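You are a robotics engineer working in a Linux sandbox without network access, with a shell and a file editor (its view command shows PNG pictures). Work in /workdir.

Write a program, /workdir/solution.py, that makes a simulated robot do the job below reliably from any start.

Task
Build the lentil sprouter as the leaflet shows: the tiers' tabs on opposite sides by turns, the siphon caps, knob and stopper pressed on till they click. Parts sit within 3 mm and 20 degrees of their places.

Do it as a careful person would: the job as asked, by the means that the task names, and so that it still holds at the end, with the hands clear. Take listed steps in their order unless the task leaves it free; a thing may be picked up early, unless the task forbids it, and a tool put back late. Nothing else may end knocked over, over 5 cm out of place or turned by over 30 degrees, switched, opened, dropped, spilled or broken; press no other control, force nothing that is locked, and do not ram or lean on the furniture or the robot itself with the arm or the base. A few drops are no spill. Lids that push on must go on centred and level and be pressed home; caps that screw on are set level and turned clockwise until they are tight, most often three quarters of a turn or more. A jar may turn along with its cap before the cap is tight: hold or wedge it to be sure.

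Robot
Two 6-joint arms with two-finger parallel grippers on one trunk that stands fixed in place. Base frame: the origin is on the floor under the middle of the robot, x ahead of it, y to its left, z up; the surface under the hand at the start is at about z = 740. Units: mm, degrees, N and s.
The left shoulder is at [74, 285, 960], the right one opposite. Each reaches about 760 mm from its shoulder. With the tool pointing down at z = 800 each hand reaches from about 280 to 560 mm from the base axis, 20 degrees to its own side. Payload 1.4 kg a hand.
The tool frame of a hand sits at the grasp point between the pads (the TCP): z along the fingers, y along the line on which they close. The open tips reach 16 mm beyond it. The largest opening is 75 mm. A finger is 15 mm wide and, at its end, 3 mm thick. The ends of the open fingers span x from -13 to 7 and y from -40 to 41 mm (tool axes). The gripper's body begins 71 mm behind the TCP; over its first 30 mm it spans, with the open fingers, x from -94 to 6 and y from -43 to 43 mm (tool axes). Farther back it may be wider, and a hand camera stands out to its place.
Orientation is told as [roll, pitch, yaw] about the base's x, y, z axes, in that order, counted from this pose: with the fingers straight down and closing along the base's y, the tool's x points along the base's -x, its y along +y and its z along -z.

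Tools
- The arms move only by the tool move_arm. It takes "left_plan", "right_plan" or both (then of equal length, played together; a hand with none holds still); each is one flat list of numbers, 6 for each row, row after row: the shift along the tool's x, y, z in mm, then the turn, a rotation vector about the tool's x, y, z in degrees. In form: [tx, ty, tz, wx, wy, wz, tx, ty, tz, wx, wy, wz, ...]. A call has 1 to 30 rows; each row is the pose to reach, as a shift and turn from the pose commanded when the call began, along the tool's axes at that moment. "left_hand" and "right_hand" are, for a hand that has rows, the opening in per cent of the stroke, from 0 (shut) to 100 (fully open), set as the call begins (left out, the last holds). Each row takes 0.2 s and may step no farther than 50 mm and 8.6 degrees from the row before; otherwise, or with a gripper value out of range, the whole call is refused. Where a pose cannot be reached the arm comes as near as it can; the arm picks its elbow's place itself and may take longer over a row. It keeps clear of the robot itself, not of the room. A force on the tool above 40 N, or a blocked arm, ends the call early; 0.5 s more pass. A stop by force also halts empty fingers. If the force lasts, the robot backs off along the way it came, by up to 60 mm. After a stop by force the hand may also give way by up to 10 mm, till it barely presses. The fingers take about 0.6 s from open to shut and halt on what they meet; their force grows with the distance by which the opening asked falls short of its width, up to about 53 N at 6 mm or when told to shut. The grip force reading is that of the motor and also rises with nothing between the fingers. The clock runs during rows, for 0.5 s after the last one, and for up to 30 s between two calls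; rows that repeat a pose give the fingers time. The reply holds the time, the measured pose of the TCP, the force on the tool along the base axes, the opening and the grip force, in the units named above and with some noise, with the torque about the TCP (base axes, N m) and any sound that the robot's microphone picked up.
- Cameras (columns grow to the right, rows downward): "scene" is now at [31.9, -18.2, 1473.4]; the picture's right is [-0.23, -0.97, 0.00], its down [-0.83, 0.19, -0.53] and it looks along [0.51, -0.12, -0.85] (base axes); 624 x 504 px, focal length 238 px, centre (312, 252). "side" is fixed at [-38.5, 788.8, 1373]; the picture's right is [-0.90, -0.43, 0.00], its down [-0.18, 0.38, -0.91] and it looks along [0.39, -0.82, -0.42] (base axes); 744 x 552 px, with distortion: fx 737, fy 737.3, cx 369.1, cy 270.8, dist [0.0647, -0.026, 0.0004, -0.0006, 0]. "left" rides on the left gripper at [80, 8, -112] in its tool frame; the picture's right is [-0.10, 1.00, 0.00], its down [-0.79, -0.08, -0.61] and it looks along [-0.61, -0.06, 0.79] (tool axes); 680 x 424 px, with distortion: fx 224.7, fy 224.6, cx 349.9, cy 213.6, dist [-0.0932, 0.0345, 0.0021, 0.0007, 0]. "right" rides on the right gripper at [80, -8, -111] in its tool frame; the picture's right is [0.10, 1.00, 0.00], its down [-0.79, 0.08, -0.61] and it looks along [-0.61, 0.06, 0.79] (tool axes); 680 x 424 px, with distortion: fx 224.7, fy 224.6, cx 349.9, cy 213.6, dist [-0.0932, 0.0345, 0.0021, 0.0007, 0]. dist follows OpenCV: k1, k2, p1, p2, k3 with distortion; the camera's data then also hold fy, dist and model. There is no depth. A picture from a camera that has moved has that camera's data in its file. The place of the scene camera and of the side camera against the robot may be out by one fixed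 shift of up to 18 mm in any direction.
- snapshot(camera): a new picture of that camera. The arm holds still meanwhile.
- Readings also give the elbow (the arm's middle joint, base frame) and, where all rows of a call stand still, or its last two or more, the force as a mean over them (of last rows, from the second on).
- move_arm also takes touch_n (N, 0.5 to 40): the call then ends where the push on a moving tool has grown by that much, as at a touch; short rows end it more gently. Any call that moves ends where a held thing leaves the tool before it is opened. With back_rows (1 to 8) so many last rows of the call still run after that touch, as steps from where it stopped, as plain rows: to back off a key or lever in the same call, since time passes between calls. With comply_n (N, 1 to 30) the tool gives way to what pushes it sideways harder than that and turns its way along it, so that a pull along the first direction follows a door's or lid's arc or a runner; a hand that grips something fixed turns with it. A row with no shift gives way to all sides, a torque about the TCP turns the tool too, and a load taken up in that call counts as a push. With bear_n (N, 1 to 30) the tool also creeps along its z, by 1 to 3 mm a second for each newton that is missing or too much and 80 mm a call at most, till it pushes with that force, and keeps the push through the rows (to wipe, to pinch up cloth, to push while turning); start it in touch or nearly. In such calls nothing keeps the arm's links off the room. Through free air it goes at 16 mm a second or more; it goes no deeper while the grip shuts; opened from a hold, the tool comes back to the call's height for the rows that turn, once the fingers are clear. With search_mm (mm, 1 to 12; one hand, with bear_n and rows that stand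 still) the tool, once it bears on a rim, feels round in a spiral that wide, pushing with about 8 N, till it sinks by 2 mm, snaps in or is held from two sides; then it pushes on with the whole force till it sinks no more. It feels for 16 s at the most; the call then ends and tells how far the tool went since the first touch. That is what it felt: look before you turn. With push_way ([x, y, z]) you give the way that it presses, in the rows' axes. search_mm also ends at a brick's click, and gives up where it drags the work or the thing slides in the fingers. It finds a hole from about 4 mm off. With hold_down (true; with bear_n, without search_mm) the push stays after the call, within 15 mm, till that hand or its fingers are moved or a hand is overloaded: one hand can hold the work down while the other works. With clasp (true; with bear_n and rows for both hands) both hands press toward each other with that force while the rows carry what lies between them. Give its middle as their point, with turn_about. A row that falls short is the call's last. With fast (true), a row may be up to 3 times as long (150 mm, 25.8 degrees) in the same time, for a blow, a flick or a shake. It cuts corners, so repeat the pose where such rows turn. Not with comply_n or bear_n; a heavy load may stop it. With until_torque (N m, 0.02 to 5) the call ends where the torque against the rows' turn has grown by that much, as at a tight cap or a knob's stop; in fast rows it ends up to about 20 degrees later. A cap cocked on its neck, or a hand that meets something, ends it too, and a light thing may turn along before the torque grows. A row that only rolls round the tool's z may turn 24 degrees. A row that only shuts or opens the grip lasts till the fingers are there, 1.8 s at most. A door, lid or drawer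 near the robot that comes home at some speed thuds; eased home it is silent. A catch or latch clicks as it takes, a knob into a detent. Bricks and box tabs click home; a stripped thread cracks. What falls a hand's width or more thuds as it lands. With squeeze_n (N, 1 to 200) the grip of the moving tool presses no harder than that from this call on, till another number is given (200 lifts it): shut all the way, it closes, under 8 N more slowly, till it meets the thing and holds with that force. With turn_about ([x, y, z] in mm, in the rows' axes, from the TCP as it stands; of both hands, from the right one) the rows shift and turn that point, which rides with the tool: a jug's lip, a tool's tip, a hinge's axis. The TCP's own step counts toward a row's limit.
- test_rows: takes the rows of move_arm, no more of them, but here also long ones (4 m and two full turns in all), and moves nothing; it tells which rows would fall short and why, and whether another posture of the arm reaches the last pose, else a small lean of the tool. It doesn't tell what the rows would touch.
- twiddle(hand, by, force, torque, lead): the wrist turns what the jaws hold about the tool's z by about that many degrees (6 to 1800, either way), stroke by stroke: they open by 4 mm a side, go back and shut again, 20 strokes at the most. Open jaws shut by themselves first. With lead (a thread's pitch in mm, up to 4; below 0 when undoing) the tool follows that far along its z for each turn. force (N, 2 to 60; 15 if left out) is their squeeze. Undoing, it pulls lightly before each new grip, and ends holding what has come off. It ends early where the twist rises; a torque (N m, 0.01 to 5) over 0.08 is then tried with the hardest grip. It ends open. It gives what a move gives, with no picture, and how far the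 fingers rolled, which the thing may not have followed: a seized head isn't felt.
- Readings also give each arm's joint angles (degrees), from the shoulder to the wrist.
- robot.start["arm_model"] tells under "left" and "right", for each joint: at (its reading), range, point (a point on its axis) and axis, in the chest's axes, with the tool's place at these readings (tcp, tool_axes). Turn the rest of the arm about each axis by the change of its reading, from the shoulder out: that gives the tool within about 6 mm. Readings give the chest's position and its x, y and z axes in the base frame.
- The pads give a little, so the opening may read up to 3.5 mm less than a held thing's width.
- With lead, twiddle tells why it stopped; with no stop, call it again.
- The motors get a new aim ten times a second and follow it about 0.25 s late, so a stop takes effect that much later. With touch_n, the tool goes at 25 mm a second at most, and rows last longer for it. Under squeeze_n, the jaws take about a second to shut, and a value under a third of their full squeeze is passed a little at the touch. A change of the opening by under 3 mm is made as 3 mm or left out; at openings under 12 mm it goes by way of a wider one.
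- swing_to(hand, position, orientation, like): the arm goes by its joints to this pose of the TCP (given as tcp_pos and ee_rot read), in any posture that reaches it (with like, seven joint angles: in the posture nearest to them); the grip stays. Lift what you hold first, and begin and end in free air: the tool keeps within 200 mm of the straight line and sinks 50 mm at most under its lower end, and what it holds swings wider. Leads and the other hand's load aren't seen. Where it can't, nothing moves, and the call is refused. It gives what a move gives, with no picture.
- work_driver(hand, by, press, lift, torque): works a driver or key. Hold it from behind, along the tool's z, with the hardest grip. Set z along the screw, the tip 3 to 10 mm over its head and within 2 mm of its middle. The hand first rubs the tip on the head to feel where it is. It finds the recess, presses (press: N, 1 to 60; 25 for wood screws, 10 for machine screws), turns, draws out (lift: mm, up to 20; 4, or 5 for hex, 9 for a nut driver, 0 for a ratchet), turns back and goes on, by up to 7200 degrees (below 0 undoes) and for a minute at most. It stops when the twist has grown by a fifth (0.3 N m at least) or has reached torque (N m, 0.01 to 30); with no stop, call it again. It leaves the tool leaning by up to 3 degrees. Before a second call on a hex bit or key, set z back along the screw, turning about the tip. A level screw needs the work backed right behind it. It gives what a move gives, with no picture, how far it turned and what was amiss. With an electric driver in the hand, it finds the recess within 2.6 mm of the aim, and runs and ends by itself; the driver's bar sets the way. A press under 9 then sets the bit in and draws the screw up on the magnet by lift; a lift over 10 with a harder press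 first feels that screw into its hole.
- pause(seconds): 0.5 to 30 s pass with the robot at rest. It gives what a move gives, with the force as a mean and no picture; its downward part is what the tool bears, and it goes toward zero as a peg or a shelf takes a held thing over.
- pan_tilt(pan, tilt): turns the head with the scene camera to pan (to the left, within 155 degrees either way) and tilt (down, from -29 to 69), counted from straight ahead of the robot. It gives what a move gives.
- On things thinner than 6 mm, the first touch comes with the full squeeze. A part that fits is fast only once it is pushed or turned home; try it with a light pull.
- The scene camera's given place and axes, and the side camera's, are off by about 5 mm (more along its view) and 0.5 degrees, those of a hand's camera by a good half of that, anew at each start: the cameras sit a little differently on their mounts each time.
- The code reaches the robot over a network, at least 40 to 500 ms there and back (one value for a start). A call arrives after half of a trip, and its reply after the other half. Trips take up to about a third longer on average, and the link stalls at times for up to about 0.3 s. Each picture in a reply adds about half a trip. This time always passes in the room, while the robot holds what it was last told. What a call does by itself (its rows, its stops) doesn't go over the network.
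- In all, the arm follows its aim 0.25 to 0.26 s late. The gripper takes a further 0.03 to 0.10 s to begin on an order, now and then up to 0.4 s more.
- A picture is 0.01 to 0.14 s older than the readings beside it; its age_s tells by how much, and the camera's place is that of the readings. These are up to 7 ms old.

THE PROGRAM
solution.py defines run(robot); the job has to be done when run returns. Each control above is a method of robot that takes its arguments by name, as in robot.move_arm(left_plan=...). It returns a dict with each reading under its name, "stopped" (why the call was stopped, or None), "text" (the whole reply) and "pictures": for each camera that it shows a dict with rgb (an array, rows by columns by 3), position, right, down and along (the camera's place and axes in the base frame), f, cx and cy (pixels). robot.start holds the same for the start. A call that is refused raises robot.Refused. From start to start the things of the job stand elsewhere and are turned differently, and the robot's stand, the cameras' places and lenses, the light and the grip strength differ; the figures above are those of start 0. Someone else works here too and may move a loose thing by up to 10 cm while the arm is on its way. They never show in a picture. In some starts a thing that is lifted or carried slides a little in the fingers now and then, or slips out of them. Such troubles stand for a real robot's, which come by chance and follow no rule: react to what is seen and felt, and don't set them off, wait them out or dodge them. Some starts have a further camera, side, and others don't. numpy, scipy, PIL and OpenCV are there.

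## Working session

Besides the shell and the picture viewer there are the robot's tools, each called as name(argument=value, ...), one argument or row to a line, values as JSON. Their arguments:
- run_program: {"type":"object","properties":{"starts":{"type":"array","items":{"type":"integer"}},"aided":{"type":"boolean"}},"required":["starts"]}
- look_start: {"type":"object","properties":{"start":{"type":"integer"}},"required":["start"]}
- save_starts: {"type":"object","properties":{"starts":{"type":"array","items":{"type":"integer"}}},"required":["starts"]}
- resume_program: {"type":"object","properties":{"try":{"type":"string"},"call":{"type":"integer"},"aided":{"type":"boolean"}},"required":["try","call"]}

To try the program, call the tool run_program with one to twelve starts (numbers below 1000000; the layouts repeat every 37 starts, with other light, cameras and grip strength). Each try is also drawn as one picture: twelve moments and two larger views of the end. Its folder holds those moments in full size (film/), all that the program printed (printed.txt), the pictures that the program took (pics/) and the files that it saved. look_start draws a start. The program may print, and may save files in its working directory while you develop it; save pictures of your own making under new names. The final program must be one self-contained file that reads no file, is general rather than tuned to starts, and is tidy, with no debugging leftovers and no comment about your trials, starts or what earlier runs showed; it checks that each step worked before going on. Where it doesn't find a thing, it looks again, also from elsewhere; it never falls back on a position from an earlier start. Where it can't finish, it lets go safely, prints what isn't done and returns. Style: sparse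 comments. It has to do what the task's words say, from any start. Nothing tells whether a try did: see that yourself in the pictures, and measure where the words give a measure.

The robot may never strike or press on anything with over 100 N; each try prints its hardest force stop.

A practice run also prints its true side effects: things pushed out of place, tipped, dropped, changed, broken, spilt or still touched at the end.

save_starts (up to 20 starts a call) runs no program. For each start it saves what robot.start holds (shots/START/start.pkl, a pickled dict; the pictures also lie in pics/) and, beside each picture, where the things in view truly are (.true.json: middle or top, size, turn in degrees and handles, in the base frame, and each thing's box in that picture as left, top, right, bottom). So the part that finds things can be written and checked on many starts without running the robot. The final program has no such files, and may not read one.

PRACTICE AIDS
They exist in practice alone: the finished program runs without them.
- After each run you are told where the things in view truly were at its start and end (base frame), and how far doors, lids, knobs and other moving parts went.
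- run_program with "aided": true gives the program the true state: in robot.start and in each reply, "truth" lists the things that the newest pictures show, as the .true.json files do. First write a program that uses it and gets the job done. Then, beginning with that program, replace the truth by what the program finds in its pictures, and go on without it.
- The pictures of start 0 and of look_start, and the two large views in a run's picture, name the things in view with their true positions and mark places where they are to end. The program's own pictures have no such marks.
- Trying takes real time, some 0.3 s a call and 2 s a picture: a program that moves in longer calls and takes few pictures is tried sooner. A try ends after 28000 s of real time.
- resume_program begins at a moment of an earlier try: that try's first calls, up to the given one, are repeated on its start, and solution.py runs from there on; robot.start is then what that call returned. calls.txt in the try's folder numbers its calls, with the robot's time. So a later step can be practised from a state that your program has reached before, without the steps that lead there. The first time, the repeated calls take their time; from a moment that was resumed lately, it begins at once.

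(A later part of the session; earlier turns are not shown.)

```bash
cd /workdir/runs; cut -c1-220 040_start53/out.txt | head -60; cut -c1-250 040_start53/calls.txt | head -14; sed -n 1,304p ../src/c_arm.py
```

```text
  0    0.0 table -2.0 52.001073662062026 -767.6490517023032
  0    0.0 travel right [ 147.5  -451.55 1020.  ] [-60.   -10.97 105.3   85.67  90.    -0.  ] cost 218 lack 0 of 27
  2    4.6   play right 17 {'right_hand': 100.0} -> [ 184.6 -423.5 1005.1] err [  5.75  46.16  14.9    0.19   1.7  -19.4 ] F [-1.4  0.4 -0.7] gap 74.9 stopped in row 12 (right hand): the arm was blocked (forearm on somet
  2    4.6 STOPPED stopped in row 12 (right hand): the arm was blocked (forearm on something outside); the commanded pose is now the measured one
  3    6.2   play right 3 {} -> [ 182.2 -421.  1024.4] err [ 3.43  0.33  0.8  -0.    1.2   0.1 ] F [ 0.   2.1 -1.2] gap 74.9 None None ['the right forearm leant on something, up to 9 N', 'stops so far: 1']
  3    6.2 travel right [ 147.5  -451.55 1020.  ] [-60.   -10.97 105.3   85.67  90.    -0.  ] cost 63 lack 0 of 27
  5    8.4   play right 7 {'right_hand': 100.0} -> [ 174.8 -418.  1026.5] err [ 15.41  40.42  -6.5    0.44   3.49 -17.79] F [ 0.3  2.8 -0.8] gap 74.9 stopped in row 3 (right hand): the arm was blocked; the commanded pose
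  5    8.4 STOPPED stopped in row 3 (right hand): the arm was blocked; the commanded pose is now the measured one
  6    9.7   play right 1 {} -> [ 174.8 -417.9 1026.6] err [-0.42  0.06  7.89 -0.    0.   -0.  ] F [-0.2  1.5  0.4] gap 74.9 None None ['right hand out of reach, approached as far as the arm can: row 1 (row 1: joint 4 at
  6    9.7 travel right [ 147.5  -451.55 1020.  ] [-60.   -10.97 105.3   85.67  90.    -0.  ] cost 59 lack 0 of 27
  8   12.0   play right 7 {'right_hand': 100.0} -> [ 165.8 -413.1 1027.6] err [ 24.15  35.08  -7.6   -0.01   4.35 -15.57] F [-0.6  2.2  1.2] gap 74.9 stopped in row 3 (right hand): the arm was blocked (forearm on somethi
  8   12.0 STOPPED stopped in row 3 (right hand): the arm was blocked (forearm on something outside); the commanded pose is now the measured one
  9   13.7   play right 1 {} -> [ 167.1 -412.9 1023.5] err [-1.69  0.93 12.02  0.33 -1.1  -0.51] F [ 1.5 -0.3  0.4] gap 74.9 None None ['right hand out of reach, approached as far as the arm can: row 1 (row 1: joint 4 at
  9   13.7 TROUBLE the arm cannot get there 
  9   13.7 table -2.0 52.001073662062026 -767.6490517023032
  9   13.7 travel right [ 147.5  -451.55 1020.  ] [-60.   -10.97 105.3   85.67  90.    -0.  ] cost 58 lack 0 of 27
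 10   13.7 short right hand would fall short: row 3, 4, 5, 6, 7, 8, 9, 10, 11, 12, 13, 14, 15, 16, 17, 18, 19, 20, 21, 22, 23, 24, 25 (row 3: joint 4 at its end (1 is at the shoulder); short by 3.0 mm and 1.0 degrees;
 11   16.0   play right 6 {'right_hand': 100.0} -> [ 167.  -412.8 1023.4] err [ 23.81  36.26  -3.4    0.15   3.22 -16.09] F [ 0.5 -0.3  0.6] gap 74.9 None None ['right hand out of reach, approached as far as the arm can:
 11   16.0 TROUBLE the arm cannot get there 
 11   16.0 table -2.0 52.001073662062026 -767.6490517023032
 11   16.0 travel right [ 147.5  -451.55 1020.  ] [-60.   -10.97 105.3   85.67  90.    -0.  ] cost 58 lack 0 of 27
 12   16.0 short right hand would fall short: row 3, 4, 5, 6, 7, 8, 9, 10, 11, 12, 13, 14, 15, 16, 17, 18, 19, 20, 21, 22, 23, 24, 25 (row 3: joint 4 at its end (1 is at the shoulder); short by 4.0 mm and 1.0 degrees;
 13   18.3   play right 6 {'right_hand': 100.0} -> [ 166.9 -412.8 1023.4] err [ 23.86  36.18  -3.4    0.15   3.22 -16.09] F [ 0.  -0.4  0.5] gap 74.9 None None ['right hand out of reach, approached as far as the arm can:
 13   18.3 TROUBLE the arm cannot get there 
 13   18.3 table -2.0 52.001073662062026 -767.6490517023032
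 13   18.3 travel right [ 147.5  -451.55 1020.  ] [-60.   -10.97 105.3   85.67  90.    -0.  ] cost 58 lack 0 of 27
 14   18.3 short right hand would fall short: row 3, 4, 5, 6, 7, 8, 9, 10, 11, 12, 13, 14, 15, 16, 17, 18, 19, 20, 21, 22, 23, 24, 25 (row 3: joint 4 at its end (1 is at the shoulder); short by 4.0 mm and 1.0 degrees;
 15   20.6   play right 6 {'right_hand': 100.0} -> [ 166.9 -412.8 1023.4] err [ 23.86  36.18  -3.4    0.15   3.22 -16.09] F [0.  0.3 0.5] gap 74.9 None None ['right hand out of reach, approached as far as the arm can: ro
 15   20.6 TROUBLE the arm cannot get there 
 15   20.6 table -2.0 52.001073662062026 -767.6490517023032
 15   20.6 travel right [ 147.5  -451.55 1020.  ] [-60.   -10.97 105.3   85.67  90.    -0.  ] cost 58 lack 0 of 27
 16   20.6 short right hand would fall short: row 3, 4, 5, 6, 7, 8, 9, 10, 11, 12, 13, 14, 15, 16, 17, 18, 19, 20, 21, 22, 23, 24, 25 (row 3: joint 4 at its end (1 is at the shoulder); short by 4.0 mm and 1.0 degrees;
 17   22.9   play right 6 {'right_hand': 100.0} -> [ 166.9 -412.8 1023.3] err [ 23.86  36.18  -3.3    0.15   3.22 -16.09] F [1.2 0.1 0.1] gap 74.9 None None ['right hand out of reach, approached as far as the arm can: ro
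 17   22.9 TROUBLE the arm cannot get there 
 17   22.9 table -2.0 52.001073662062026 -767.6490517023032
 17   22.9 travel right [ 147.5  -451.55 1020.  ] [-60.   -10.97 105.3   85.67  90.    -0.  ] cost 57 lack 0 of 27
 18   22.9 short right hand would fall short: row 3, 4, 5, 6, 7, 8, 9, 10, 11, 12, 13, 14, 15, 16, 17, 18, 19, 20, 21, 22, 23, 24, 25 (row 3: joint 4 at its end (1 is at the shoulder); short by 4.0 mm and 1.0 degrees;
 19   25.3   play right 6 {'right_hand': 100.0} -> [ 166.9 -412.8 1023.3] err [ 23.86  36.18  -3.3    0.15   3.22 -16.09] F [0.3 0.5 0.5] gap 74.9 None None ['right hand out of reach, approached as far as the arm can: ro
 19   25.3 TROUBLE the arm cannot get there 
 19   25.3 travel right [ 147.5  -451.55 1020.  ] [-60.   -10.97 105.3   85.67  90.    -0.  ] cost 57 lack 0 of 27
 20   25.3 short right hand would fall short: row 3, 4, 5, 6, 7, 8, 9, 10, 11, 12, 13, 14, 15, 16, 17, 18, 19, 20, 21, 22, 23, 24, 25 (row 3: joint 4 at its end (1 is at the shoulder); short by 4.0 mm and 1.0 degrees;
 21   27.3   play right 6 {'right_hand': 100.0} -> [ 166.9 -412.8 1023.3] err [ 23.86  36.18  -3.3    0.15   3.22 -16.09] F [ 0.5  0.  -0.2] gap 74.9 None None ['right hand out of reach, approached as far as the arm can:
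 21   27.3 TROUBLE the arm cannot get there 
 21   27.3 travel right [ 147.5  -451.55 1020.  ] [-60.   -10.97 105.3   85.67  90.    -0.  ] cost 57 lack 0 of 27
 22   27.3 short right hand would fall short: row 3, 4, 5, 6, 7, 8, 9, 10, 11, 12, 13, 14, 15, 16, 17, 18, 19, 20, 21, 22, 23, 24, 25 (row 3: joint 4 at its end (1 is at the shoulder); short by 4.0 mm and 1.0 degrees;
 23   29.1   play right 6 {'right_hand': 100.0} -> [ 166.8 -412.8 1023.3] err [ 23.91  36.09  -3.3    0.15   3.22 -16.09] F [ 0.3 -0.5  0.4] gap 74.9 None None ['right hand out of reach, approached as far as the arm can:
 23   29.1 TROUBLE the arm cannot get there 
 23   29.1 travel right [ 147.5  -451.55 1020.  ] [-60.   -10.97 105.3   85.67  90.    -0.  ] cost 57 lack 0 of 27
 24   29.1 short right hand would fall short: row 3, 4, 5, 6, 7, 8, 9, 10, 11, 12, 13, 14, 15, 16, 17, 18, 19, 20, 21, 22, 23, 24, 25 (row 3: joint 4 at its end (1 is at the shoulder); short by 3.0 mm and 1.0 degrees;
 25   31.1   play right 6 {'right_hand': 100.0} -> [ 166.8 -412.8 1023.3] err [ 23.91  36.09  -3.3    0.15   3.22 -16.09] F [ 0.4 -0.8  0.2] gap 74.9 None None ['right hand out of reach, approached as far as the arm can:
 25   31.1 TROUBLE the arm cannot get there 
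 25   31.1 travel right [ 147.5  -451.55 1020.  ] [-60.   -10.97 105.3   85.67  90.    -0.  ] cost 57 lack 0 of 27
 26   31.1 short right hand would fall short: row 3, 4, 5, 6, 7, 8, 9, 10, 11, 12, 13, 14, 15, 16, 17, 18, 19, 20, 21, 22, 23, 24, 25 (row 3: joint 4 at its end (1 is at the shoulder); short by 3.0 mm and 1.0 degrees;
 27   33.1   play right 6 {'right_hand': 100.0} -> [ 166.8 -412.8 1023.3] err [ 23.91  36.09  -3.3    0.15   3.22 -16.09] F [ 0.6 -0.3 -0.4] gap 74.9 None None ['right hand out of reach, approached as far as the arm can:
 27   33.1 TROUBLE the arm cannot get there 
 27   33.1 travel right [ 147.5  -451.55 1020.  ] [-60.   -10.97 105.3   85.67  90.    -0.  ] cost 57 lack 0 of 27
 28   33.1 short right hand would fall short: row 3, 4, 5, 6, 7, 8, 9, 10, 11, 12, 13, 14, 15, 16, 17, 18, 19, 20, 21, 22, 23, 24, 25 (row 3: joint 4 at its end (1 is at the shoulder); short by 3.0 mm and 1.0 degrees;
 29   35.0   play right 6 {'right_hand': 100.0} -> [ 166.8 -412.8 1023.3] err [ 23.91  36.09  -3.3    0.15   3.22 -16.09] F [0.3 0.3 0.3] gap 74.9 None None ['right hand out of reach, approached as far as the arm can: ro
 29   35.0 TROUBLE the arm cannot get there 
 29   35.0 travel right [ 147.5  -451.55 1020.  ] [-60.   -10.97 105.3   85.67  90.    -0.  ] cost 57 lack 0 of 27
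1 1.1 s test_rows
2 4.6 s move_arm
3 6.2 s move_arm
4 6.8 s test_rows
5 8.4 s move_arm
6 9.7 s move_arm
7 10.4 s test_rows
8 12.0 s move_arm
9 13.7 s move_arm
10 14.8 s test_rows
11 16.0 s move_arm
12 17.1 s test_rows
13 18.3 s move_arm
14 19.4 s test_rows


# ---------------------------------------------------------------- arms

STROKE = 75.0
TIP = 16.0
# Sections of a finger: z, x of its back edge (the front edge is at 7), thickness.
FINGER = np.array([(TIP, -4.5, 2.5), (-12, -30, 7), (-35, -56, 15), (-47, -96, 19), (-70, -96, 23)])
# Joint offsets; shift and turn of the arm's base; shift and turn of the camera about the TCP.
ERROR_SPREAD = np.repeat([2.5, 2.5, 8.0, 1.0, 0.3, 0.4], 3)
# Newton millimetres for each degree by which a joint trails its command.
STIFFNESS = np.array([8000, 8000, 7000, 200, 200, 200])
# How much the camera's pose may differ from the model in any one picture.
WOBBLE_SPREAD = np.repeat([0.7, 0.15], 3)
# How far the fingertips' outline seems shifted when the camera sits as it should.
MOUNT_BIAS = np.array([0.0, 0.0, -1.6])


def finger_piece(index, side, gap):
    return np.array([(x, side * (gap / 2 + y), z) for z, back, thick in FINGER[index:index + 2]
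                     for x in (back, 7) for y in (0, thick)])


def hand_balls(gap):
    """Centres (tool axes) and radii of balls that cover the hand, with some slack away from the tips."""
    balls = []
    for z in (16, 11, 6, 0, -6, -12, -20, -28, -35, -47, -60):
        back, thick = (np.interp(-z, -FINGER[:, 0], FINGER[:, k]) for k in (1, 2))
        balls += [(x, side * (gap / 2 + y), z, (TIP - z) / 20) for side in (-1, 1) for y in (0, thick)
                  for x in np.linspace(back, 7, 3 if z > -10 else 5)]
    balls += [(x, y, z, 20) for x in (-78, -44, -10) for y in (-28, 0, 28) for z in (-84, -110)]
    balls += [(x, y, -120, 20) for x in (30, 60, 86) for y in (-12, 12)]
    balls = np.array(balls, float)
    return balls[:, :3], balls[:, 3]


class Arm:
    def __init__(self, robot, name):
        self.robot, self.name = robot, name
        self.side = 1 if name == 'left' else -1
        points = np.array(robot.start['arm_model'][name]['point']) + np.round(robot.start['chest position'])
        self.base = shift(points[0, 0], points[0, 1], points[1, 2])
        self.mount = (turn(Z, 5.6 * self.side) @ shift(80.4, 0, -111.55 - 0.45 * self.side)
                      @ turn(Y, -37.7) @ turn(Z, 90))
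        self.expected = np.zeros(18)
        self.errors = np.zeros(18)
        self.wobble = np.eye(4)
        self.tint = table_tint(robot.start['pictures'][name]['rgb'])
        self.calibrated = self.clicked = False
        self.held = self.grip = None
        self.note(robot.start)

    def note(self, reply):
        roll, pitch, yaw = reply[self.name + '_ee_rot']
        self.read = shift(*reply[self.name + '_tcp_pos']) @ turn(Z, yaw) @ turn(Y, pitch) @ turn(X, roll) @ turn(Y, 180)
        self.force = np.array(reply[self.name + '_contact_force'], float)
        self.gap = reply[self.name + '_finger_gap']
        self.reply = reply

    def read_joints(self, read):
        return solve_joints(inverse(self.base) @ read)

    def true_base(self):
        return self.base @ from_twist(self.errors[6:12])

    def camera(self, q, errors):
        tool = self.base @ from_twist(errors[..., 6:12]) @ links(q + errors[..., :6])[3]
        return tool @ from_twist(errors[..., 12:]) @ self.mount

    def joints(self, pose):
        """What the joints have to read for the tool to be truly at pose."""
        return solve_joints(inverse(self.true_base()) @ pose @ inverse(self.wobble)) - self.errors[:6]

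    def pose_at(self, q):
        return self.true_base() @ links(q + self.errors[:6])[3] @ self.wobble

    @property
    def q(self):
        return self.read_joints(self.read)

    @property
    def pose(self):
        return self.pose_at(self.q)

    @property
    def leaning(self):
        return 'leant on' in self.reply['text']

    def slack(self, q):
        """Degrees left to the nearest joint limit; on a stretched arm the wrist bends less far."""
        wrist = JOINT_HIGH[3] - q[..., 3] - self.errors[3] - 0.3 * np.maximum(55 - q[..., 2], 0)
        return np.nan_to_num(np.minimum(np.minimum(q - JOINT_LOW, JOINT_HIGH - q).min(-1), wrist), nan=-90.0)

    def reach(self, *poses):
        return np.min([self.slack(self.joints(pose)) for pose in poses], 0)

    def rise(self, height):
        """Straight up, as far as the joints allow."""
        path = self.joints(lifted(self.pose, np.arange(8, height + 7, 8).clip(0, height)))
        path = path[np.minimum.accumulate(self.slack(path)) > min(self.slack(self.q), 0) - 3]
        if len(path):
            self.play(path)

    def balls(self, pose, gap):
        points, radii = hand_balls(gap)
        q = np.nan_to_num(self.joints(pose)) + self.errors[:6]
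        elbow, end, wrist, _ = (self.true_base() @ frame for frame in links(q))
        limb = [carry(elbow, [(-60, 0, 60), (-60, 0, 150)]), carry(wrist, [(0, 0, 0), (0, 0, 35)]),
                carry(end, [(0, 0, 0), (-35, 0, WRIST), (-72, 0, WRIST)])]
        return np.concatenate([carry(pose, points)] + limb, -2), np.append(radii, [45, 45, 42, 42, 48, 42, 36])

    def rows(self, path, since=None):
        """The plan that leads through joint readings, counted from where the tool is read to be, or from since."""
        if not np.isfinite(path).all():
            raise Failed('a pose is out of reach')
        rows = to_twist(inverse(self.read if since is None else since) @ self.base @ links(np.asarray(path))[3])
        for before, row in zip(rows[:, 3:], rows[1:, 3:]):
            if norm(row - before) > 180:
                row *= 1 - 360 / norm(row)
        return {self.name + '_plan': rows.round(3).ravel().tolist()}

    def admits(self, path):
        """Whether the robot lets the arm go this way, clear of its own body."""
        try:
            text = self.robot.test_rows(**self.rows(path))['text']
        except self.robot.Refused as refusal:  # dev
            log('TEST REFUSED', refusal); return False  # dev
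        except self.robot.Refused:
            return False
        if 'fall short' in text: log('NOT ADMITTED' if 'would meet' in text else 'short', text[:200])  # dev
        return 'would meet' not in text

    def play(self, path, gap=None, since=None, **options):
        """Moves through joint readings, one a row; tells why it was stopped, if it was."""
        if gap is not None:
            options[self.name + '_hand'] = float(np.clip(100 * gap / STROKE, 0, 100))
        try:
            self.note(self.robot.move_arm(**self.rows(path, since), **options))
        except self.robot.Refused as refusal:
            raise Failed(f'a move was refused: {refusal}')
        self.clicked |= any(sound in str(self.reply.get('heard')) for sound in ('snap', 'click'))
        log('  play', self.name, len(path), options, '->', origin(self.pose), 'err', to_twist(inverse(self.base @ links(path[-1])[3]) @ self.read), 'F', self.force, 'gap', self.gap, self.reply['stopped'], self.reply.get('heard'), [l for l in self.reply['text'].split('\n') if not l.startswith(('time_s', 'left_', 'right_', 'chest', 'head', 'truth', 'heard', 'stopped', 'left joints', 'right joints'))])  # dev
        if self.reply.get('heard'): log('HEARD', self.reply['heard'])  # dev
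        if self.reply['stopped'] and 'touch_n' not in options: log('STOPPED', self.reply['stopped'])  # dev
        if self.held and gap is None and self.gap < self.held.kind.width / 2:
            lost, self.held = self.held, None
            lost.last_spot = origin(self.pose)
            raise Failed(f'the {lost.name} slipped out of the fingers')
        if 'out of reach' in self.reply['text'] and self.miss(path[-1]) > 8:
            raise Failed('the arm cannot get there')
        return self.reply['stopped']

    def miss(self, q):
        """How far the tool is from where these joint readings would have it, in millimetres at arm's length."""
        twist = to_twist(inverse(self.base @ links(q)[3]) @ self.read)
        return max(norm(twist[:3]), 3 * norm(twist[3:]))

    def go(self, goal, pace=15.0, rest=0, **options):
        """A straight move of about pace millimetres a row."""
        start = self.pose
        twist = to_twist(inverse(start) @ goal)
        count = int(np.clip(np.ceil(max(norm(twist[:3]) / pace, norm(twist[3:]) / 5)), 1, 30 - rest))
        shares = np.minimum(np.arange(1, count + rest + 1) / count, 1)
        return self.play(self.joints(start @ from_twist(shares[:, None] * twist)), **options)

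    def lower(self, goal, touch=5.0, pace=4.0):
        """Goes down to goal; False if something is in the way. Friction can feel like a touch, so it tries again."""
        for _ in range(6):
            height = self.pose[2, 3]
            touched = self.go(goal, pace, touch_n=touch)
            if self.leaning:
                raise Failed('the arm touches something')
            if not touched:
                return True
            if height - self.pose[2, 3] < 1.0:
                break
        return False

    def push(self, most, travel):
        """Pushes straight down, harder step by step, until something clicks; ends without force.

        The wrist is far softer than the shoulder, so each joint is led by its own share of the force.
        """
        line, commanded = self.pose, self.read
        for force in np.arange(5, 1.6 * most, 2.5):
            q = self.joints(shift(z=self.pose[2, 3] - line[2, 3] - 0.5) @ line)
            levers = np.degrees((self.pose_at(q + 0.01 * np.eye(6))[:, 2, 3] - self.pose_at(q)[2, 3]) / 0.01)
            aim = q - force * levers / STIFFNESS
            if not self.slack(aim) > -10:
                break
            stopped = self.play([aim], since=commanded)
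            commanded = self.read if stopped else self.base @ links(aim)[3]
            log('    push', force, 'lead', aim - self.q, 'off', origin(self.pose - line), 'F', self.force)  # dev
            if stopped or self.clicked or self.force[2] > most or line[2, 3] - self.pose[2, 3] > travel + force / 2.5:
                break
        # Under load the joints read deeper than the tool is, so it may take more than one step to ease off.
        for _ in range(3):
            self.play(np.linspace(self.read_joints(commanded), self.q, 5)[1:], since=commanded)
            commanded = self.base @ links(self.joints(lifted(self.pose, -self.force[2] / 4)))[3]
            if self.force[2] < 5:
                break

    def set_gap(self, gap, rows=3, **options):
        self.play(np.tile(self.q, (rows, 1)), gap, **options)

    def follow(self, path, gap=None):
        """Runs along a finely sampled path of joint readings, starting and ending gently."""
        poses = links(path)[3]
        steps = to_twist(inverse(poses[:-1]) @ poses[1:])
        length = np.append(0, np.cumsum(np.maximum(norm(steps[:, :3]) / 36, norm(steps[:, 3:]) / 6) + 1e-6))
        calls = int(np.ceil(length[-1] / 19))
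        count = int(np.ceil(1.4 * length[-1] / calls)) + 1
        share = np.append(np.arange(1, count + 1) / count, 1)
        share = share - 0.4 * np.sin(2 * np.pi * share) / (2 * np.pi)
        for call in range(calls):
            places = (call + share) * length[-1] / calls
            rows = np.stack([np.interp(places, length, joint) for joint in path.T], -1)
            if self.play(rows, gap) or self.leaning or self.miss(rows[-1]) > 18:
                return False
        return True

    def snapshot(self):
        view = View(self.robot.snapshot(camera=self.name)['pictures'][self.name], self.tint)
        view.arm, view.q = self, self.read_joints(view.pose @ inverse(self.mount))
        view.gap = self.gap
        return view

    def measure_mount(self, views):
        """The open fingertips show how the camera sits on the hand."""
        shifts = []
        for view in views:
            placed, view.pose = view.pose, self.mount
            view.hidden[:] = 0
            tips = [finger_piece(0, side, view.gap) for side in (-1, 1)]
            fit = Fit(view, tips, 'black', [4, 4, 4], (12, 8, 4, 2.5, 2.5), usable=lambda points: points[:, 2] > -8)
            view.pose = placed
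            if fit.quality > 0.6:
                shifts.append(fit.shift)
        if shifts:
            self.errors[12:15] = self.expected[12:15] = MOUNT_BIAS - np.median(shifts, 0)
        log('mount', self.name, np.array(shifts))  # dev
        return bool(shifts)


class Mark:
    """A place that stays the same from picture to picture."""

    def __init__(self, point, spread):
        self.point, self.expected, self.spread = np.array(point, float), np.array(point, float), np.array(spread, float)


class Calibration:
    """Least squares over all sightings, for the arms' errors and the places of the marks."""

    def __init__(self, arms):
        self.arms, self.sightings = arms, []

    def add(self, view, seen):
        axes = view.pose[:3, :3]
        points = np.array([(point - origin(view.pose)) @ axes for _, point, _ in seen])
        covariances = np.array([axes.T @ covariance @ axes + 0.1 ** 2 * np.eye(3) for _, _, covariance in seen])
        view.sighting = dict(arm=view.arm, q=view.q, marks=[mark for mark, _, _ in seen], points=points,
                             covariances=covariances, wobble=np.zeros(6), weights=np.ones(len(seen)))
        self.sightings.append(view.sighting)

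    def solve(self, rounds=3):
        marks = list({id(mark): mark for sighting in self.sightings for mark in sighting['marks']}.values())
        first = {id(mark): 36 + 3 * k for k, mark in enumerate(marks)}
        expected = np.concatenate([arm.expected for arm in self.arms] + [mark.expected for mark in marks])
        prior = np.concatenate([ERROR_SPREAD] * 2 + [mark.spread for mark in marks]) ** -2.0
        for round_ in range(rounds + 1):
            state = np.concatenate([arm.errors for arm in self.arms] + [mark.point for mark in marks])
            normal, pull = np.diag(prior), prior * (expected - state)
            for sighting in self.sightings:
                slope, miss, trust = self.linearise(sighting, reweigh=round_ > 0)
                columns = np.concatenate([18 * self.arms.index(sighting['arm']) + np.arange(18)]
                                         + [first[id(mark)] + np.arange(3) for mark in sighting['marks']])
                normal[np.ix_(columns, columns)] += slope.T @ trust @ slope
                pull[columns] += slope.T @ trust @ miss
            if round_ < rounds:
                state = state + np.linalg.solve(normal, pull)
                for k, arm in enumerate(self.arms):
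                    arm.errors = state[18 * k:18 * k + 18]
                for mark in marks:
                    mark.point = state[first[id(mark)]:][:3]

    @staticmethod
    def linearise(sighting, reweigh):
        arm, count = sighting['arm'], len(sighting['marks'])
        cameras = arm.camera(sighting['q'], arm.errors + np.vstack([np.zeros(18), 0.01 * np.eye(18)]))
        cameras = np.concatenate([cameras, cameras[0] @ from_twist(0.01 * np.eye(6))])
        local = carry(inverse(cameras), [mark.point for mark in sighting['marks']]).reshape(25, -1)
        slope, miss = (local[1:] - local[0]).T / 0.01, sighting['points'].ravel() - local[0]
        sway = slope[:, 18:] * WOBBLE_SPREAD ** 2 @ slope[:, 18:].T
        for k, covariance in enumerate(sighting['covariances']):
            rows = slice(3 * k, 3 * k + 3)
            if reweigh:
                surprise = miss[rows] @ np.linalg.solve(covariance + sway[rows, rows], miss[rows])
                sighting['weights'][k] = 1 / (1 + (surprise / 12) ** 2)
            sway[rows, rows] += covariance / sighting['weights'][k] + (1 / sighting['weights'][k] - 1) * 0.2 * np.eye(3)
        trust = np.linalg.inv(sway)
        sighting['wobble'] = WOBBLE_SPREAD ** 2 * (slope[:, 18:].T @ trust @ miss)
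        sighting['miss'] = miss - slope[:, 18:] @ sighting['wobble']  # dev
        return np.hstack([slope[:, :18], np.kron(np.eye(count), cameras[0, :3, :3].T)]), miss, trust
```

View /workdir/runs/040_start53/film.png

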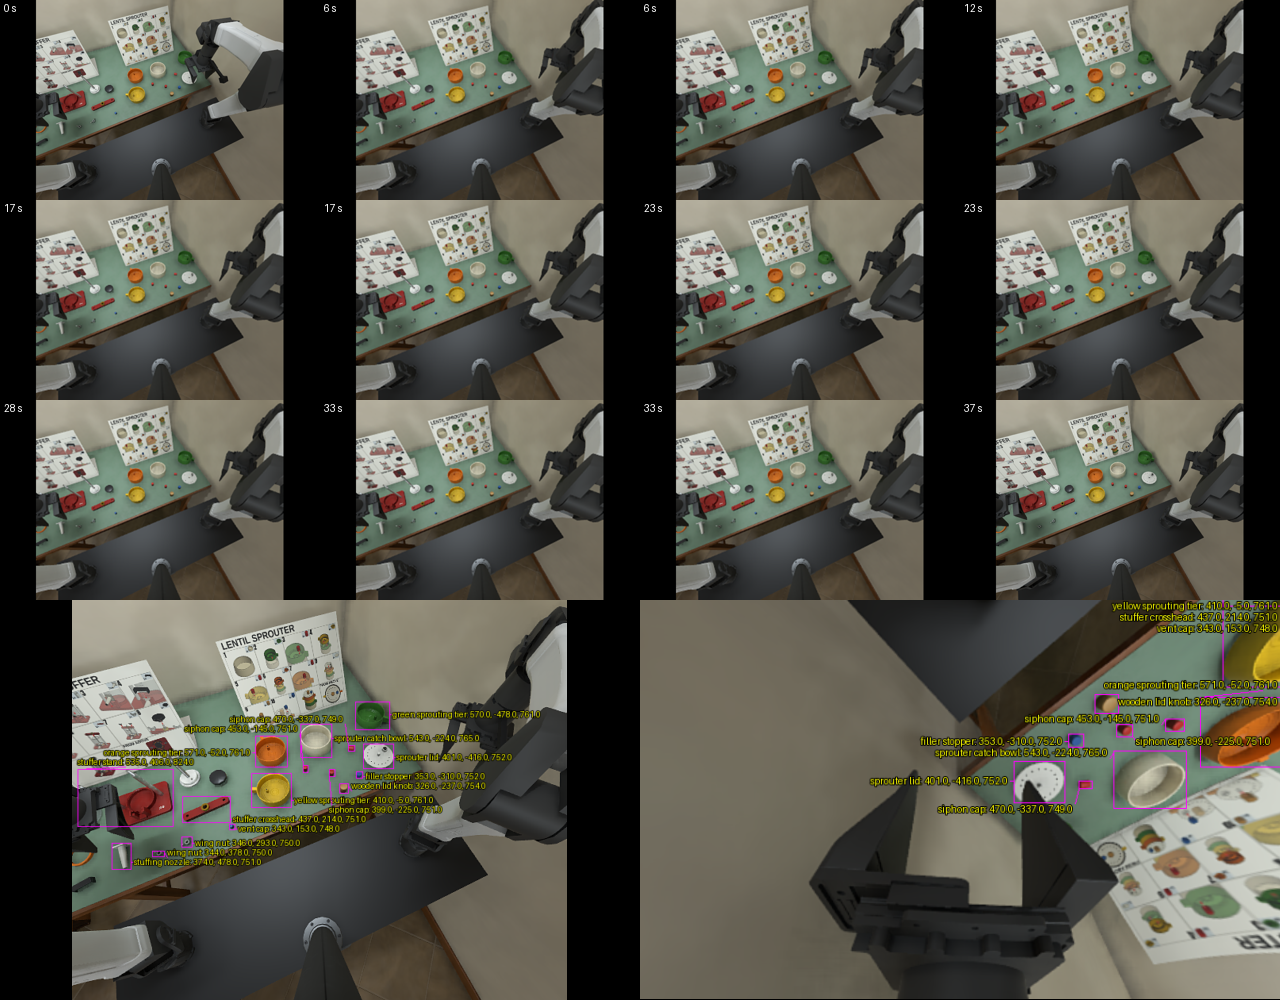

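```bash
cd /workdir/src; sed -n 230,468p f_eyes.py
```

```text
        """Updates the parts and refines the arm's errors from a view; False if the view is in doubt."""
        arm = view.arm
        fits, moved, gone = self.compare(view)
        if moved or gone: log('    MOVED', [(p.name, v) for p, v in moved.items()], 'GONE', [p.name for p in gone], 'of', len(fits))  # dev
        if not trusting and (moved or gone or not fits):
            return False
        if (len(moved) > 1 and len(fits) - len(moved) < 2) or (len(gone) > 1 and not fits):
            return False
        for part in gone:
            part.mark = None
        for part, by in moved.items():
            self.displace(part, by)
        for part, (fit, _) in fits.items():
            part.seen = view
            if isinstance(fit, SpotFit):
                part.attitude = part.turned(bearing((fit.motion @ part.attitude)[:3, 0]))
        seen = [(part.mark, point, fit.covariance) for part, (fit, point) in fits.items()]
        if seen:
            self.calibration.add(view, seen)
            self.calibration.solve()
            wobble = from_twist(view.sighting['wobble'])
            view.pose = arm.camera(view.q, arm.errors) @ wobble
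            mount = from_twist(arm.errors[12:]) @ arm.mount
            arm.wobble = mount @ wobble @ inverse(mount)
            log('  look', arm.name, len(seen), 'wobble', view.sighting['wobble'], 'miss', view.sighting['miss'])  # dev
        return True

    def scene(self):
        picture = self.robot.snapshot(camera='scene')['pictures']['scene']
        return View(picture, table_tint(picture['rgb']))

    def get_bearings(self):
        """Finds the table and the big parts from the head, with the arms out of the way."""
        picture = self.robot.start['pictures']['scene']
        self.room.carve(View(picture, table_tint(picture['rgb'])), 1300)
        self.room.find_table()
        self.room.assume(100, self.room.front + 350)
        for arm in self.arms:
            self.park(arm)
        pan, tilt = self.robot.start['head pan, tilt']
        for aside in (0, 20, -20):
            if aside:
                self.robot.pan_tilt(pan=pan + aside, tilt=tilt)
            view = self.scene()
            self.room.carve(view, 1300)
            self.room.find_table()
            self.find([view], self.parts[:5])
            if all(part.mark for part in self.parts[:5]):
                break
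        if not self.bowl.mark:
            raise Failed('the bowl is not in sight')
        along = [(part.middle - self.room.spot(0, 0)) @ heading(self.room.depth + 90) for part in self.standing()]
        self.span = min(along), max(along)
        self.room.assume(70, self.bowl.middle @ heading(self.room.depth) + 120)

    def grounds(self, part):
        """Where a loose part may have got to: the middle, radius and colour of each place."""
        top = self.stack[-1]
        yield self.room.spot(330, 200), 480, 'table'
        if part.last_spot is None:
            return
        if not part.kind.big:
            for other in self.standing():
                if other.kind.big and other not in self.stack[:-1] and other.upright:
                    yield other.mark.point + [0, 0, other.kind.floor], 48, other.colour
        elif top.built and top.kind.wall:
            yield top.mark.point + [0, 0, top.kind.height - NEST], 45, None

    def find(self, views, parts):
        """Looks all over the table, and in what stands on it, for those of the parts whose place is not known."""
        for part in parts:
            if part.mark:
                continue
            for view in views:
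                self.cover(view, part)
            best = (0.3 if part.kind.big else 0.45, None)
            places = [place for ground in self.grounds(part) for place in best_places(views, part, *ground, 6)]
            for score, foot in places:
                taken = any(norm((foot - other.middle)[:2]) < other.kind.radius + part.kind.radius - 4
                            and other.ground > foot[2] - 3 for other in self.standing())
                if taken or score < 0.45 or not self.room.on_table(foot, -15):
                    continue
                perched = part.kind.big and foot[2] > TABLE + 4
                misfit, pose = (0.3, shift(*foot)) if perched else self.posture(views, part, foot)
                log('  find', part.name, '%.2f %.2f' % (score, misfit), foot)  # dev
                astray = max(norm(foot - self.bowl.spot) - 300, 0) if self.bowl.mark else 0
                merit = score - 0.6 * misfit - astray / 1000
                if merit > best[0]:
                    best = (merit, pose)
            if best[1] is not None:
                part.tumbled = part.last_spot is not None
                part.put(best[1])
                part.turn_known = False

    def posture(self, views, part, foot):
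        """Whether a part stands or, if it is small, lies at foot, and which way: the misfit (0 to 1) and the pose."""
        kind = part.kind
        views = [view for view in views if view.shows(view.pixels(foot + circle(20, 10, 8))).mean() > 0.6
                 and norm(view.flat(foot)) < 1.3]
        views = sorted(views, key=lambda view: norm(foot - origin(view.pose)))[:3]
        if not views:
            return 0.5, shift(*foot)

        def lying(yaw):
            return resting(kind, foot, yaw, 90)

        def trial(pose):
            fits = [Fit(view, [carry(pose, kind.body)], part.colour, [6, 6, 0.5], (6, 3, 2.5), 40) for view in views]
            x, y, _ = np.median([fit.shift for fit in fits], 0)
            return np.mean([fit.misfit for fit in fits]), shift(x, y) @ pose

        standing = trial(shift(*foot))
        if kind.big or (standing[0] < 0.1 and len(views) > 1):
            return standing
        if kind is STOPPER:
            standing = min(standing, trial(resting(kind, foot, 0, 180)), key=lambda result: result[0])
        yaw = min(np.arange(0, 360 if kind is STOPPER else 180, 15.0), key=lambda yaw: trial(lying(yaw))[0])
        fallen = min((trial(lying(yaw + more)) for more in (-8, -4, 0, 4, 8)), key=lambda result: result[0])
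        log('  posture', part.name, foot, 'standing %.2f lying %.2f' % (standing[0], fallen[0]), bearing(fallen[1][:3, 2]))  # dev
        return standing if standing[0] < fallen[0] + (0 if kind is CAP else 0.15) else fallen

    def tab_at(self, view, part, yaws):
        """How much the view shows a tier's tab, beyond its outline, at each of these turns."""
        self.cover(view)
        view.hide(part.body(), 2)
        poses = shift(*part.mark.point) @ part.turned(yaws)
        middle, left, right = (view.pixels(carry(poses, np.column_stack(grid((62, 66, 70), [y], (18, 24, 31)))))
                               for y in (0, 19, -19))
        beside = np.minimum(*(view.match(part.colour, side) * view.shows(side) for side in (left, right)))
        return ((view.match(part.colour, middle) - beside) * view.shows(middle)).mean(1)

    def find_turn(self, view, part, least=0.22):
        """Finds a tier's or the lid's turn from its tab and the dark hole of its pipe or neck; gives the hole."""
        x, z, radius = part.kind.hole
        yaws = np.arange(0, 360, 1.5)
        poses = shift(*part.mark.point) @ part.turned(yaws)
        tab = self.tab_at(view, part, yaws) if part.kind is TIER else 0 * yaws
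        self.cover(view, part)
        light = np.ptp(view.smooth, axis=-1) if part.kind is TIER else view.smooth.max(-1)
        inner = view.pixels(carry(poses, circle(0.45 * radius, z, 6, x)))
        outer = view.pixels(carry(poses, circle(radius + 1.6, z, 12, x)))
        ring = np.percentile(view.sample(light, outer), 35, axis=1)
        hole = np.log((ring + 0.05) / (view.sample(light, inner).mean(1) + 0.05)) * view.shows(outer).all(1)
        strength = part.turns = 0.7 * part.turns + hole + 0.6 * ndimage.gaussian_filter1d(tab, 1.5, mode='wrap')
        best = np.argmax(strength - 9 * part.built * (np.abs(wrap(yaws - part.yaw)) > 25))
        rival = strength[np.abs(wrap(yaws - yaws[best])) > 20].max()
        spot = origin(poses[best] @ shift(x, 0, z))
        for _ in range(3 if hole[best] > 0.22 else 0):
            patch = spot + np.vstack([circle(k * (radius + 1.2) / 5, 0, 6 * k) for k in range(1, 6)])
            values = view.sample(light, view.pixels(patch))
            weight = np.maximum((values.min() + np.percentile(values[-30:], 35)) / 2 - values, 0) + 1e-9
            spot = weight @ patch / weight.sum()
        offset = spot - origin(part.pose @ shift(z=z))
        log('    turn', part.name, 'd %.0f strength %.2f hole %.2f tab %.2f rival %.2f yaw %.1f -> %.1f r %.1f' % (norm(spot - origin(view.pose)), strength[best], hole[best], tab[best], rival, wrap(yaws[best]), bearing(offset), norm(offset[:2])))  # dev
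        if strength[best] < max(least, 1.8 * rival) or abs(norm(offset[:2]) - x) > radius:
            return None
        part.attitude, part.turn_known = part.turned(bearing(offset)), True
        if part.kind is LID:
            fit = SpotFit(view, part.pose, VENTS, (3, 3, 2))
            if fit.quality > 0.7:
                part.attitude = part.turned(bearing((fit.motion @ part.attitude)[:3, 0]))
        return spot

    def find_tilt(self, view, part):
        """Whether a tier or the lid is seen to rest askew; if it was on the stack, it no longer counts as built in."""
        self.cover(view, part)
        fit = Fit(view, [part.body()], part.colour, (8, 8, 6, 10, 10), (20, 14, 10, 6, 4, 2.5, 2.5), 160)
        log('    tilt', part.name, 'q %.2f shown %.2f' % (fit.quality, fit.shown), fit.shift, fit.tilt)  # dev
        likely = norm(fit.shift) < 15 and norm(fit.tilt) > 3 and (fit.motion @ part.pose)[2, 2] > 0.93
        if fit.quality < 0.72 or fit.shown < 0.5 or not likely:
            return False
        part.put(fit.motion @ part.pose, 3, 3)
        part.seen = view
        if part.built:
            part.built = False
            self.stack.remove(part)
            raise Failed(f'the {part.name} sits askew')
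        return True

    def right_way(self, view, part):
        """Evidence, from -1 to 1, that a small part's top and foot are not the other way round."""
        kind, eye = part.kind, origin(view.pose)
        self.cover(view, part)
        if kind is STOPPER:
            misfits = [fit_part(view, part, pose, (6, 6, 1)).misfit for pose in (part.pose, part.flipped)]
            log('    end', part.middle, 'misfits', misfits)  # dev
            return np.clip((misfits[1] - misfits[0]) / 0.1, -1, 1)
        # Caps and the knob have a bore in the foot, which is darker than its rim.
        facing = part.attitude[:3, 2] @ (eye - part.middle) / norm(eye - part.middle)
        faces = part.pose @ shift(*grid((-1, 0, 1), (-1, 0, 1), [kind.height * (facing > 0)]))
        bore, rim = (view.pixels(carry(faces, circle(share * kind.radius, 0, 16))) for share in (0.2, 0.73))
        width = abs(facing) * 2 * kind.radius * view.focal[0] / norm(eye - part.middle)
        if width < 6 or not view.shows(rim).all():
            return 0.0
        light = view.rgb.max(-1) + 1e-3
        ratio = (view.sample(light, bore).mean(1) / np.percentile(view.sample(light, rim), 30, axis=1)).min()
        log('    end', part.middle, 'facing %.2f width %.1f ratio %.2f' % (facing, width, ratio))  # dev
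        return np.sign(facing) * np.clip(np.log(ratio / 0.77) / 0.17, -1, 1) * min(width / 10, 1)

    def viewpoints(self, arm, target, distances, aims=(14,)):
        """Tool poses whose camera sees target at an angle aim off the fingers' direction, and their traits."""
        towards = bearing(target - origin(arm.base))
        swing, lean, distance, aim = grid(np.arange(-90, 91, 15), np.arange(-20, 46, 10), distances, aims)
        ahead = distance[:, None] * turn(Y, -aim)[:, :3, 2] + origin(arm.mount) * [1, 0, 1]
        poses = tool_pose(target, towards + swing, lean) @ shift(*-ahead.T)
        keep = arm.reach(poses) > 4
        poses = poses[keep]
        load = carry(arm.grip, arm.held.kind.hull) if arm.held else None
        room = self.clearance(arm, poses, STROKE, load=load) if len(poses) else np.zeros(0)
        return poses, distance[keep], swing[keep], lean[keep], room

    def survey(self, arm):
        """Pictures from several sides, new ones each time, which calibrate the arm and show what stands where."""
        change = arm.calibrated * self.random.uniform(-1, 1, np.shape(SURVEY)) * (0.25, 90, 50, 15)
        views = []
        for share, depth, swing_wish, lean_wish in SURVEY + change:
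            target = self.room.spot(self.span[0] + share * np.ptp(self.span), depth)
            poses, distance, swing, lean, room = self.viewpoints(arm, target, (300, 350, 400, 460, 530), (14, 25, 38))
            merit = np.minimum(room, 40) * 4 - distance / 4 - abs(lean - lean_wish) * 1.5 - abs(swing - swing_wish)
            if len(poses) and room[np.argmax(merit)] > 25:
                self.travel(arm, poses[np.argmax(merit)], STROKE)
                views.append(self.look(arm))
        if not arm.calibrated:
            if not arm.measure_mount(views):
                raise Failed('the fingertips cannot be made out')
            self.calibration.solve(6)
            arm.calibrated = True
            for _ in range(2):
                self.review(views)
        return views

    def review(self, views):
        """Measures earlier views anew with what is known by now."""
        for view in views:
            stale = getattr(view, 'sighting', None)
            self.calibration.sightings = [other for other in self.calibration.sightings if other is not stale]
            view.pose = view.arm.camera(view.q, view.arm.errors)
            self.measure(view)
            self.cover(view)
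```

```bash
cd /workdir/src; sed -n 1,125p b_vision.py; grep -h " table " ../runs/040_start5[0-9]/out.txt | cut -c1-80 | awk '$1<3' | uniq | head -20
```

```text
# ---------------------------------------------------------------- pictures

def likeness(rgb, colour):
    """How well white-balanced pixels match a named colour, from 0 to 1."""
    red, green, blue = np.moveaxis(rgb, -1, 0)
    light = rgb.max(-1)
    a, b = red - (green + blue) / 2, 0.866 * (green - blue)
    hue, purity = np.degrees(np.arctan2(b, a)), np.hypot(a, b) / (light + 0.05)
    cool = (green - red) / (light + 0.05)
    if colour == 'white':
        return ramp(cool, 0.12, 0.04) * ramp(purity, 0.4, 0.3) * ramp(light, 0.25, 0.4)
    if colour == 'table':
        return ramp(cool, 0.04, 0.09) * ramp(purity, 0.42, 0.32) * ramp(np.abs(wrap(hue - 130)), 65, 50)
    if colour == 'black':
        return ramp(light, 0.7, 0.45) * ramp(cool, 0.12, 0.06)
    middle, half, pure = {'red': (0, 12.5, 0.3), 'orange': (23, 15, 0.3), 'wood': (35, 20, 0.2),
                          'yellow': (51, 17, 0.28), 'green': (117, 35, 0.35), 'blue': (-140, 42, 0.2)}[colour]
    return ramp(np.abs(wrap(hue - middle)), half + 4, half - 4) * ramp(purity, pure - 0.08, pure + 0.08)


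def table_tint(rgb):
    """The gains that balance a camera's colours, taken from the pale green table."""
    smooth = cv2.GaussianBlur(rgb.astype(np.float32), (0, 0), 1.2) + 4
    chroma = np.log(smooth / smooth[..., 1:2])
    red, blue = chroma[..., 0], chroma[..., 2]
    table = (red < -0.03) & (red > -0.35) & (blue > -0.45) & (blue < 0) & (smooth[..., 1] > 50)
    if table.sum() < 500:
        return np.ones(3)
    return np.exp(-np.median(chroma[table], 0) - [0.19, 0, 0.12])


class View:
    def __init__(self, picture, tint):
        self.focal = np.array([picture['f'], picture.get('fy', picture['f'])])
        self.centre = np.array([picture['cx'], picture['cy']])
        self.lens = np.array(picture.get('dist', np.zeros(5)), float)
        self.pose = shift(*picture['position'])
        u, _, vt = np.linalg.svd(np.column_stack([picture['right'], picture['down'], picture['along']]))
        self.pose[:3, :3] = u @ vt
        rgb = np.asarray(picture['rgb'], np.float32) * tint.astype(np.float32)
        smooth = cv2.GaussianBlur(rgb, (0, 0), 0.9)
        table = likeness(smooth / 100, 'table') > 0.5
        level = float(np.median(smooth[table][:, 1])) if table.sum() > 500 else 100.0
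        self.rgb, self.smooth = rgb / level, smooth / level
        self.hidden = np.zeros(rgb.shape[:2], np.float32)

    def distort(self, flat):
        k1, k2, p1, p2, k3 = self.lens
        x, y = flat[..., 0], flat[..., 1]
        r2 = x * x + y * y
        gain = 1 + r2 * (k1 + r2 * (k2 + r2 * k3))
        return np.stack([x * gain + 2 * p1 * x * y + p2 * (r2 + 2 * x * x),
                         y * gain + p1 * (r2 + 2 * y * y) + 2 * p2 * x * y], -1)

    def flat(self, points):
        local = (points - origin(self.pose)) @ self.pose[:3, :3]
        return local[..., :2] / np.maximum(local[..., 2:], 0.2 * norm(local)[..., None] + 1e-6)

    def pixels(self, points):
        return np.clip(self.distort(self.flat(points)) * self.focal + self.centre, -3000, 3000)

    @staticmethod
    def sample(image, pixels, outside=0.0):
        spots = pixels.reshape(-1, 2)
        coordinates = [spots[:, 1], spots[:, 0]]
        planes = [ndimage.map_coordinates(plane, coordinates, order=1, cval=outside)
                  for plane in np.moveaxis(np.atleast_3d(image), -1, 0)]
        return np.stack(planes, -1).reshape(pixels.shape[:-1] + image.shape[2:])

    def shows(self, pixels):
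        return self.sample(self.hidden, pixels, 1.0) < 0.01

    def match(self, colour, pixels):
        return likeness(self.sample(self.smooth, pixels), colour)

    def outline(self, points, count):
        """Evenly spread points on the outline of a convex body, and its outward normals in the picture."""
        flat = self.flat(points)
        corners = cv2.convexHull(flat.astype(np.float32), returnPoints=False).ravel()
        corners = np.append(corners, corners[0])
        length = np.append(0, np.cumsum(norm(np.diff(flat[corners], axis=0))))
        places = np.arange(count) * length[-1] / count

        def along(offset):
            return np.stack([np.interp((places + offset) % length[-1], length, c) for c in points[corners].T], -1)

        step = length[-1] / 400
        tangent = self.pixels(along(step)) - self.pixels(along(-step))
        return along(0), tangent[:, ::-1] * [1, -1] / (norm(tangent)[:, None] + 1e-9)

    def hide(self, points, margin):
        hull = cv2.convexHull(self.flat(points).astype(np.float32))[:, 0]
        fine = np.linspace(hull, np.roll(hull, -1, 0), 6, axis=1).reshape(-1, 2)
        polygon = np.round(np.clip(self.distort(fine) * self.focal + self.centre, -3000, 3000)).astype(np.int32)
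        cv2.fillPoly(self.hidden, [polygon], 1.0)
        cv2.polylines(self.hidden, [polygon], True, 1.0, 2 * margin + 1)

    def edges(self, pixels, normals, colour, reach, fringe):
        """How far along each normal the colour ends, to a fraction of a pixel, and whether it does.

        A glossy wall mirrors the room near its outline, so its colour may fade up to fringe pixels early.
        """
        span = 5 + fringe
        steps = np.arange(-2 * reach - 2 * fringe - span - 1, 2 * reach + span + 1.1) / 2
        line = pixels[:, None] + steps[:, None] * normals[:, None]
        across = (normals[:, ::-1] * [1, -1])[:, None]
        profile = sum(self.sample(self.rgb, line + side * across) for side in (-1, 0, 1)) / 3
        total = np.cumsum(np.pad(likeness(profile, colour), ((0, 0), (1, 0))), 1)
        at = np.arange(span + 1, len(steps) - span - 1)
        drop = (total[:, at] - total[:, at - span] - total[:, at + span + 1] + total[:, at + 1]) / span
        best = np.argmax(drop - 0.15 * np.abs(steps[at]) / (reach + fringe), 1)
        rows, offset = np.arange(len(pixels)), steps[at[best]]
        if fringe:
            beyond = np.minimum(at[best, None] + np.arange(-2, 2 * fringe + 3), len(steps) - 3)
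            sharp = norm(profile[rows[:, None], beyond + 2] - profile[rows[:, None], beyond - 2])
            offset = steps[beyond[rows, np.argmax(np.minimum(sharp, 0.4) - 0.008 * np.arange(sharp.shape[1]), 1)]]
        for _ in range(2):
            middle = np.clip(np.round((offset - steps[0]) * 2).astype(int), 5, len(steps) - 6)
            window = profile[rows[:, None], middle[:, None] + np.arange(-5, 6)]
            inner, outer = window[:, :2].mean(1), window[:, -2:].mean(1)
            contrast = axis = inner - outer
            if colour != 'black':
                shade = outer / (norm(outer)[:, None] + 1e-9)
  0    0.0 table 45.0 254.55844122715712 -572.7564927611035
  0    0.0 table 1.0 249.07275724665993 -583.5444930014219
  0    0.0 table 0.0 324.0 -564.0
  0    0.0 table -2.0 52.001073662062026 -767.6490517023032
  0    0.0 table 1.0 323.4516144784173 -434.9202492749814
  0    0.0 table 1.5 246.63330401914322 -499.42185963013395
  0    0.0 table 0.5 287.66199527890603 -528.117094834871
  0    0.0 table 1.5 269.3309713219421 -599.332731326662
  0    0.0 table 1.0 323.0766233710939 -583.7056029272386
  0    0.0 table 1.5 318.9245719765198 -423.91777671290646
```

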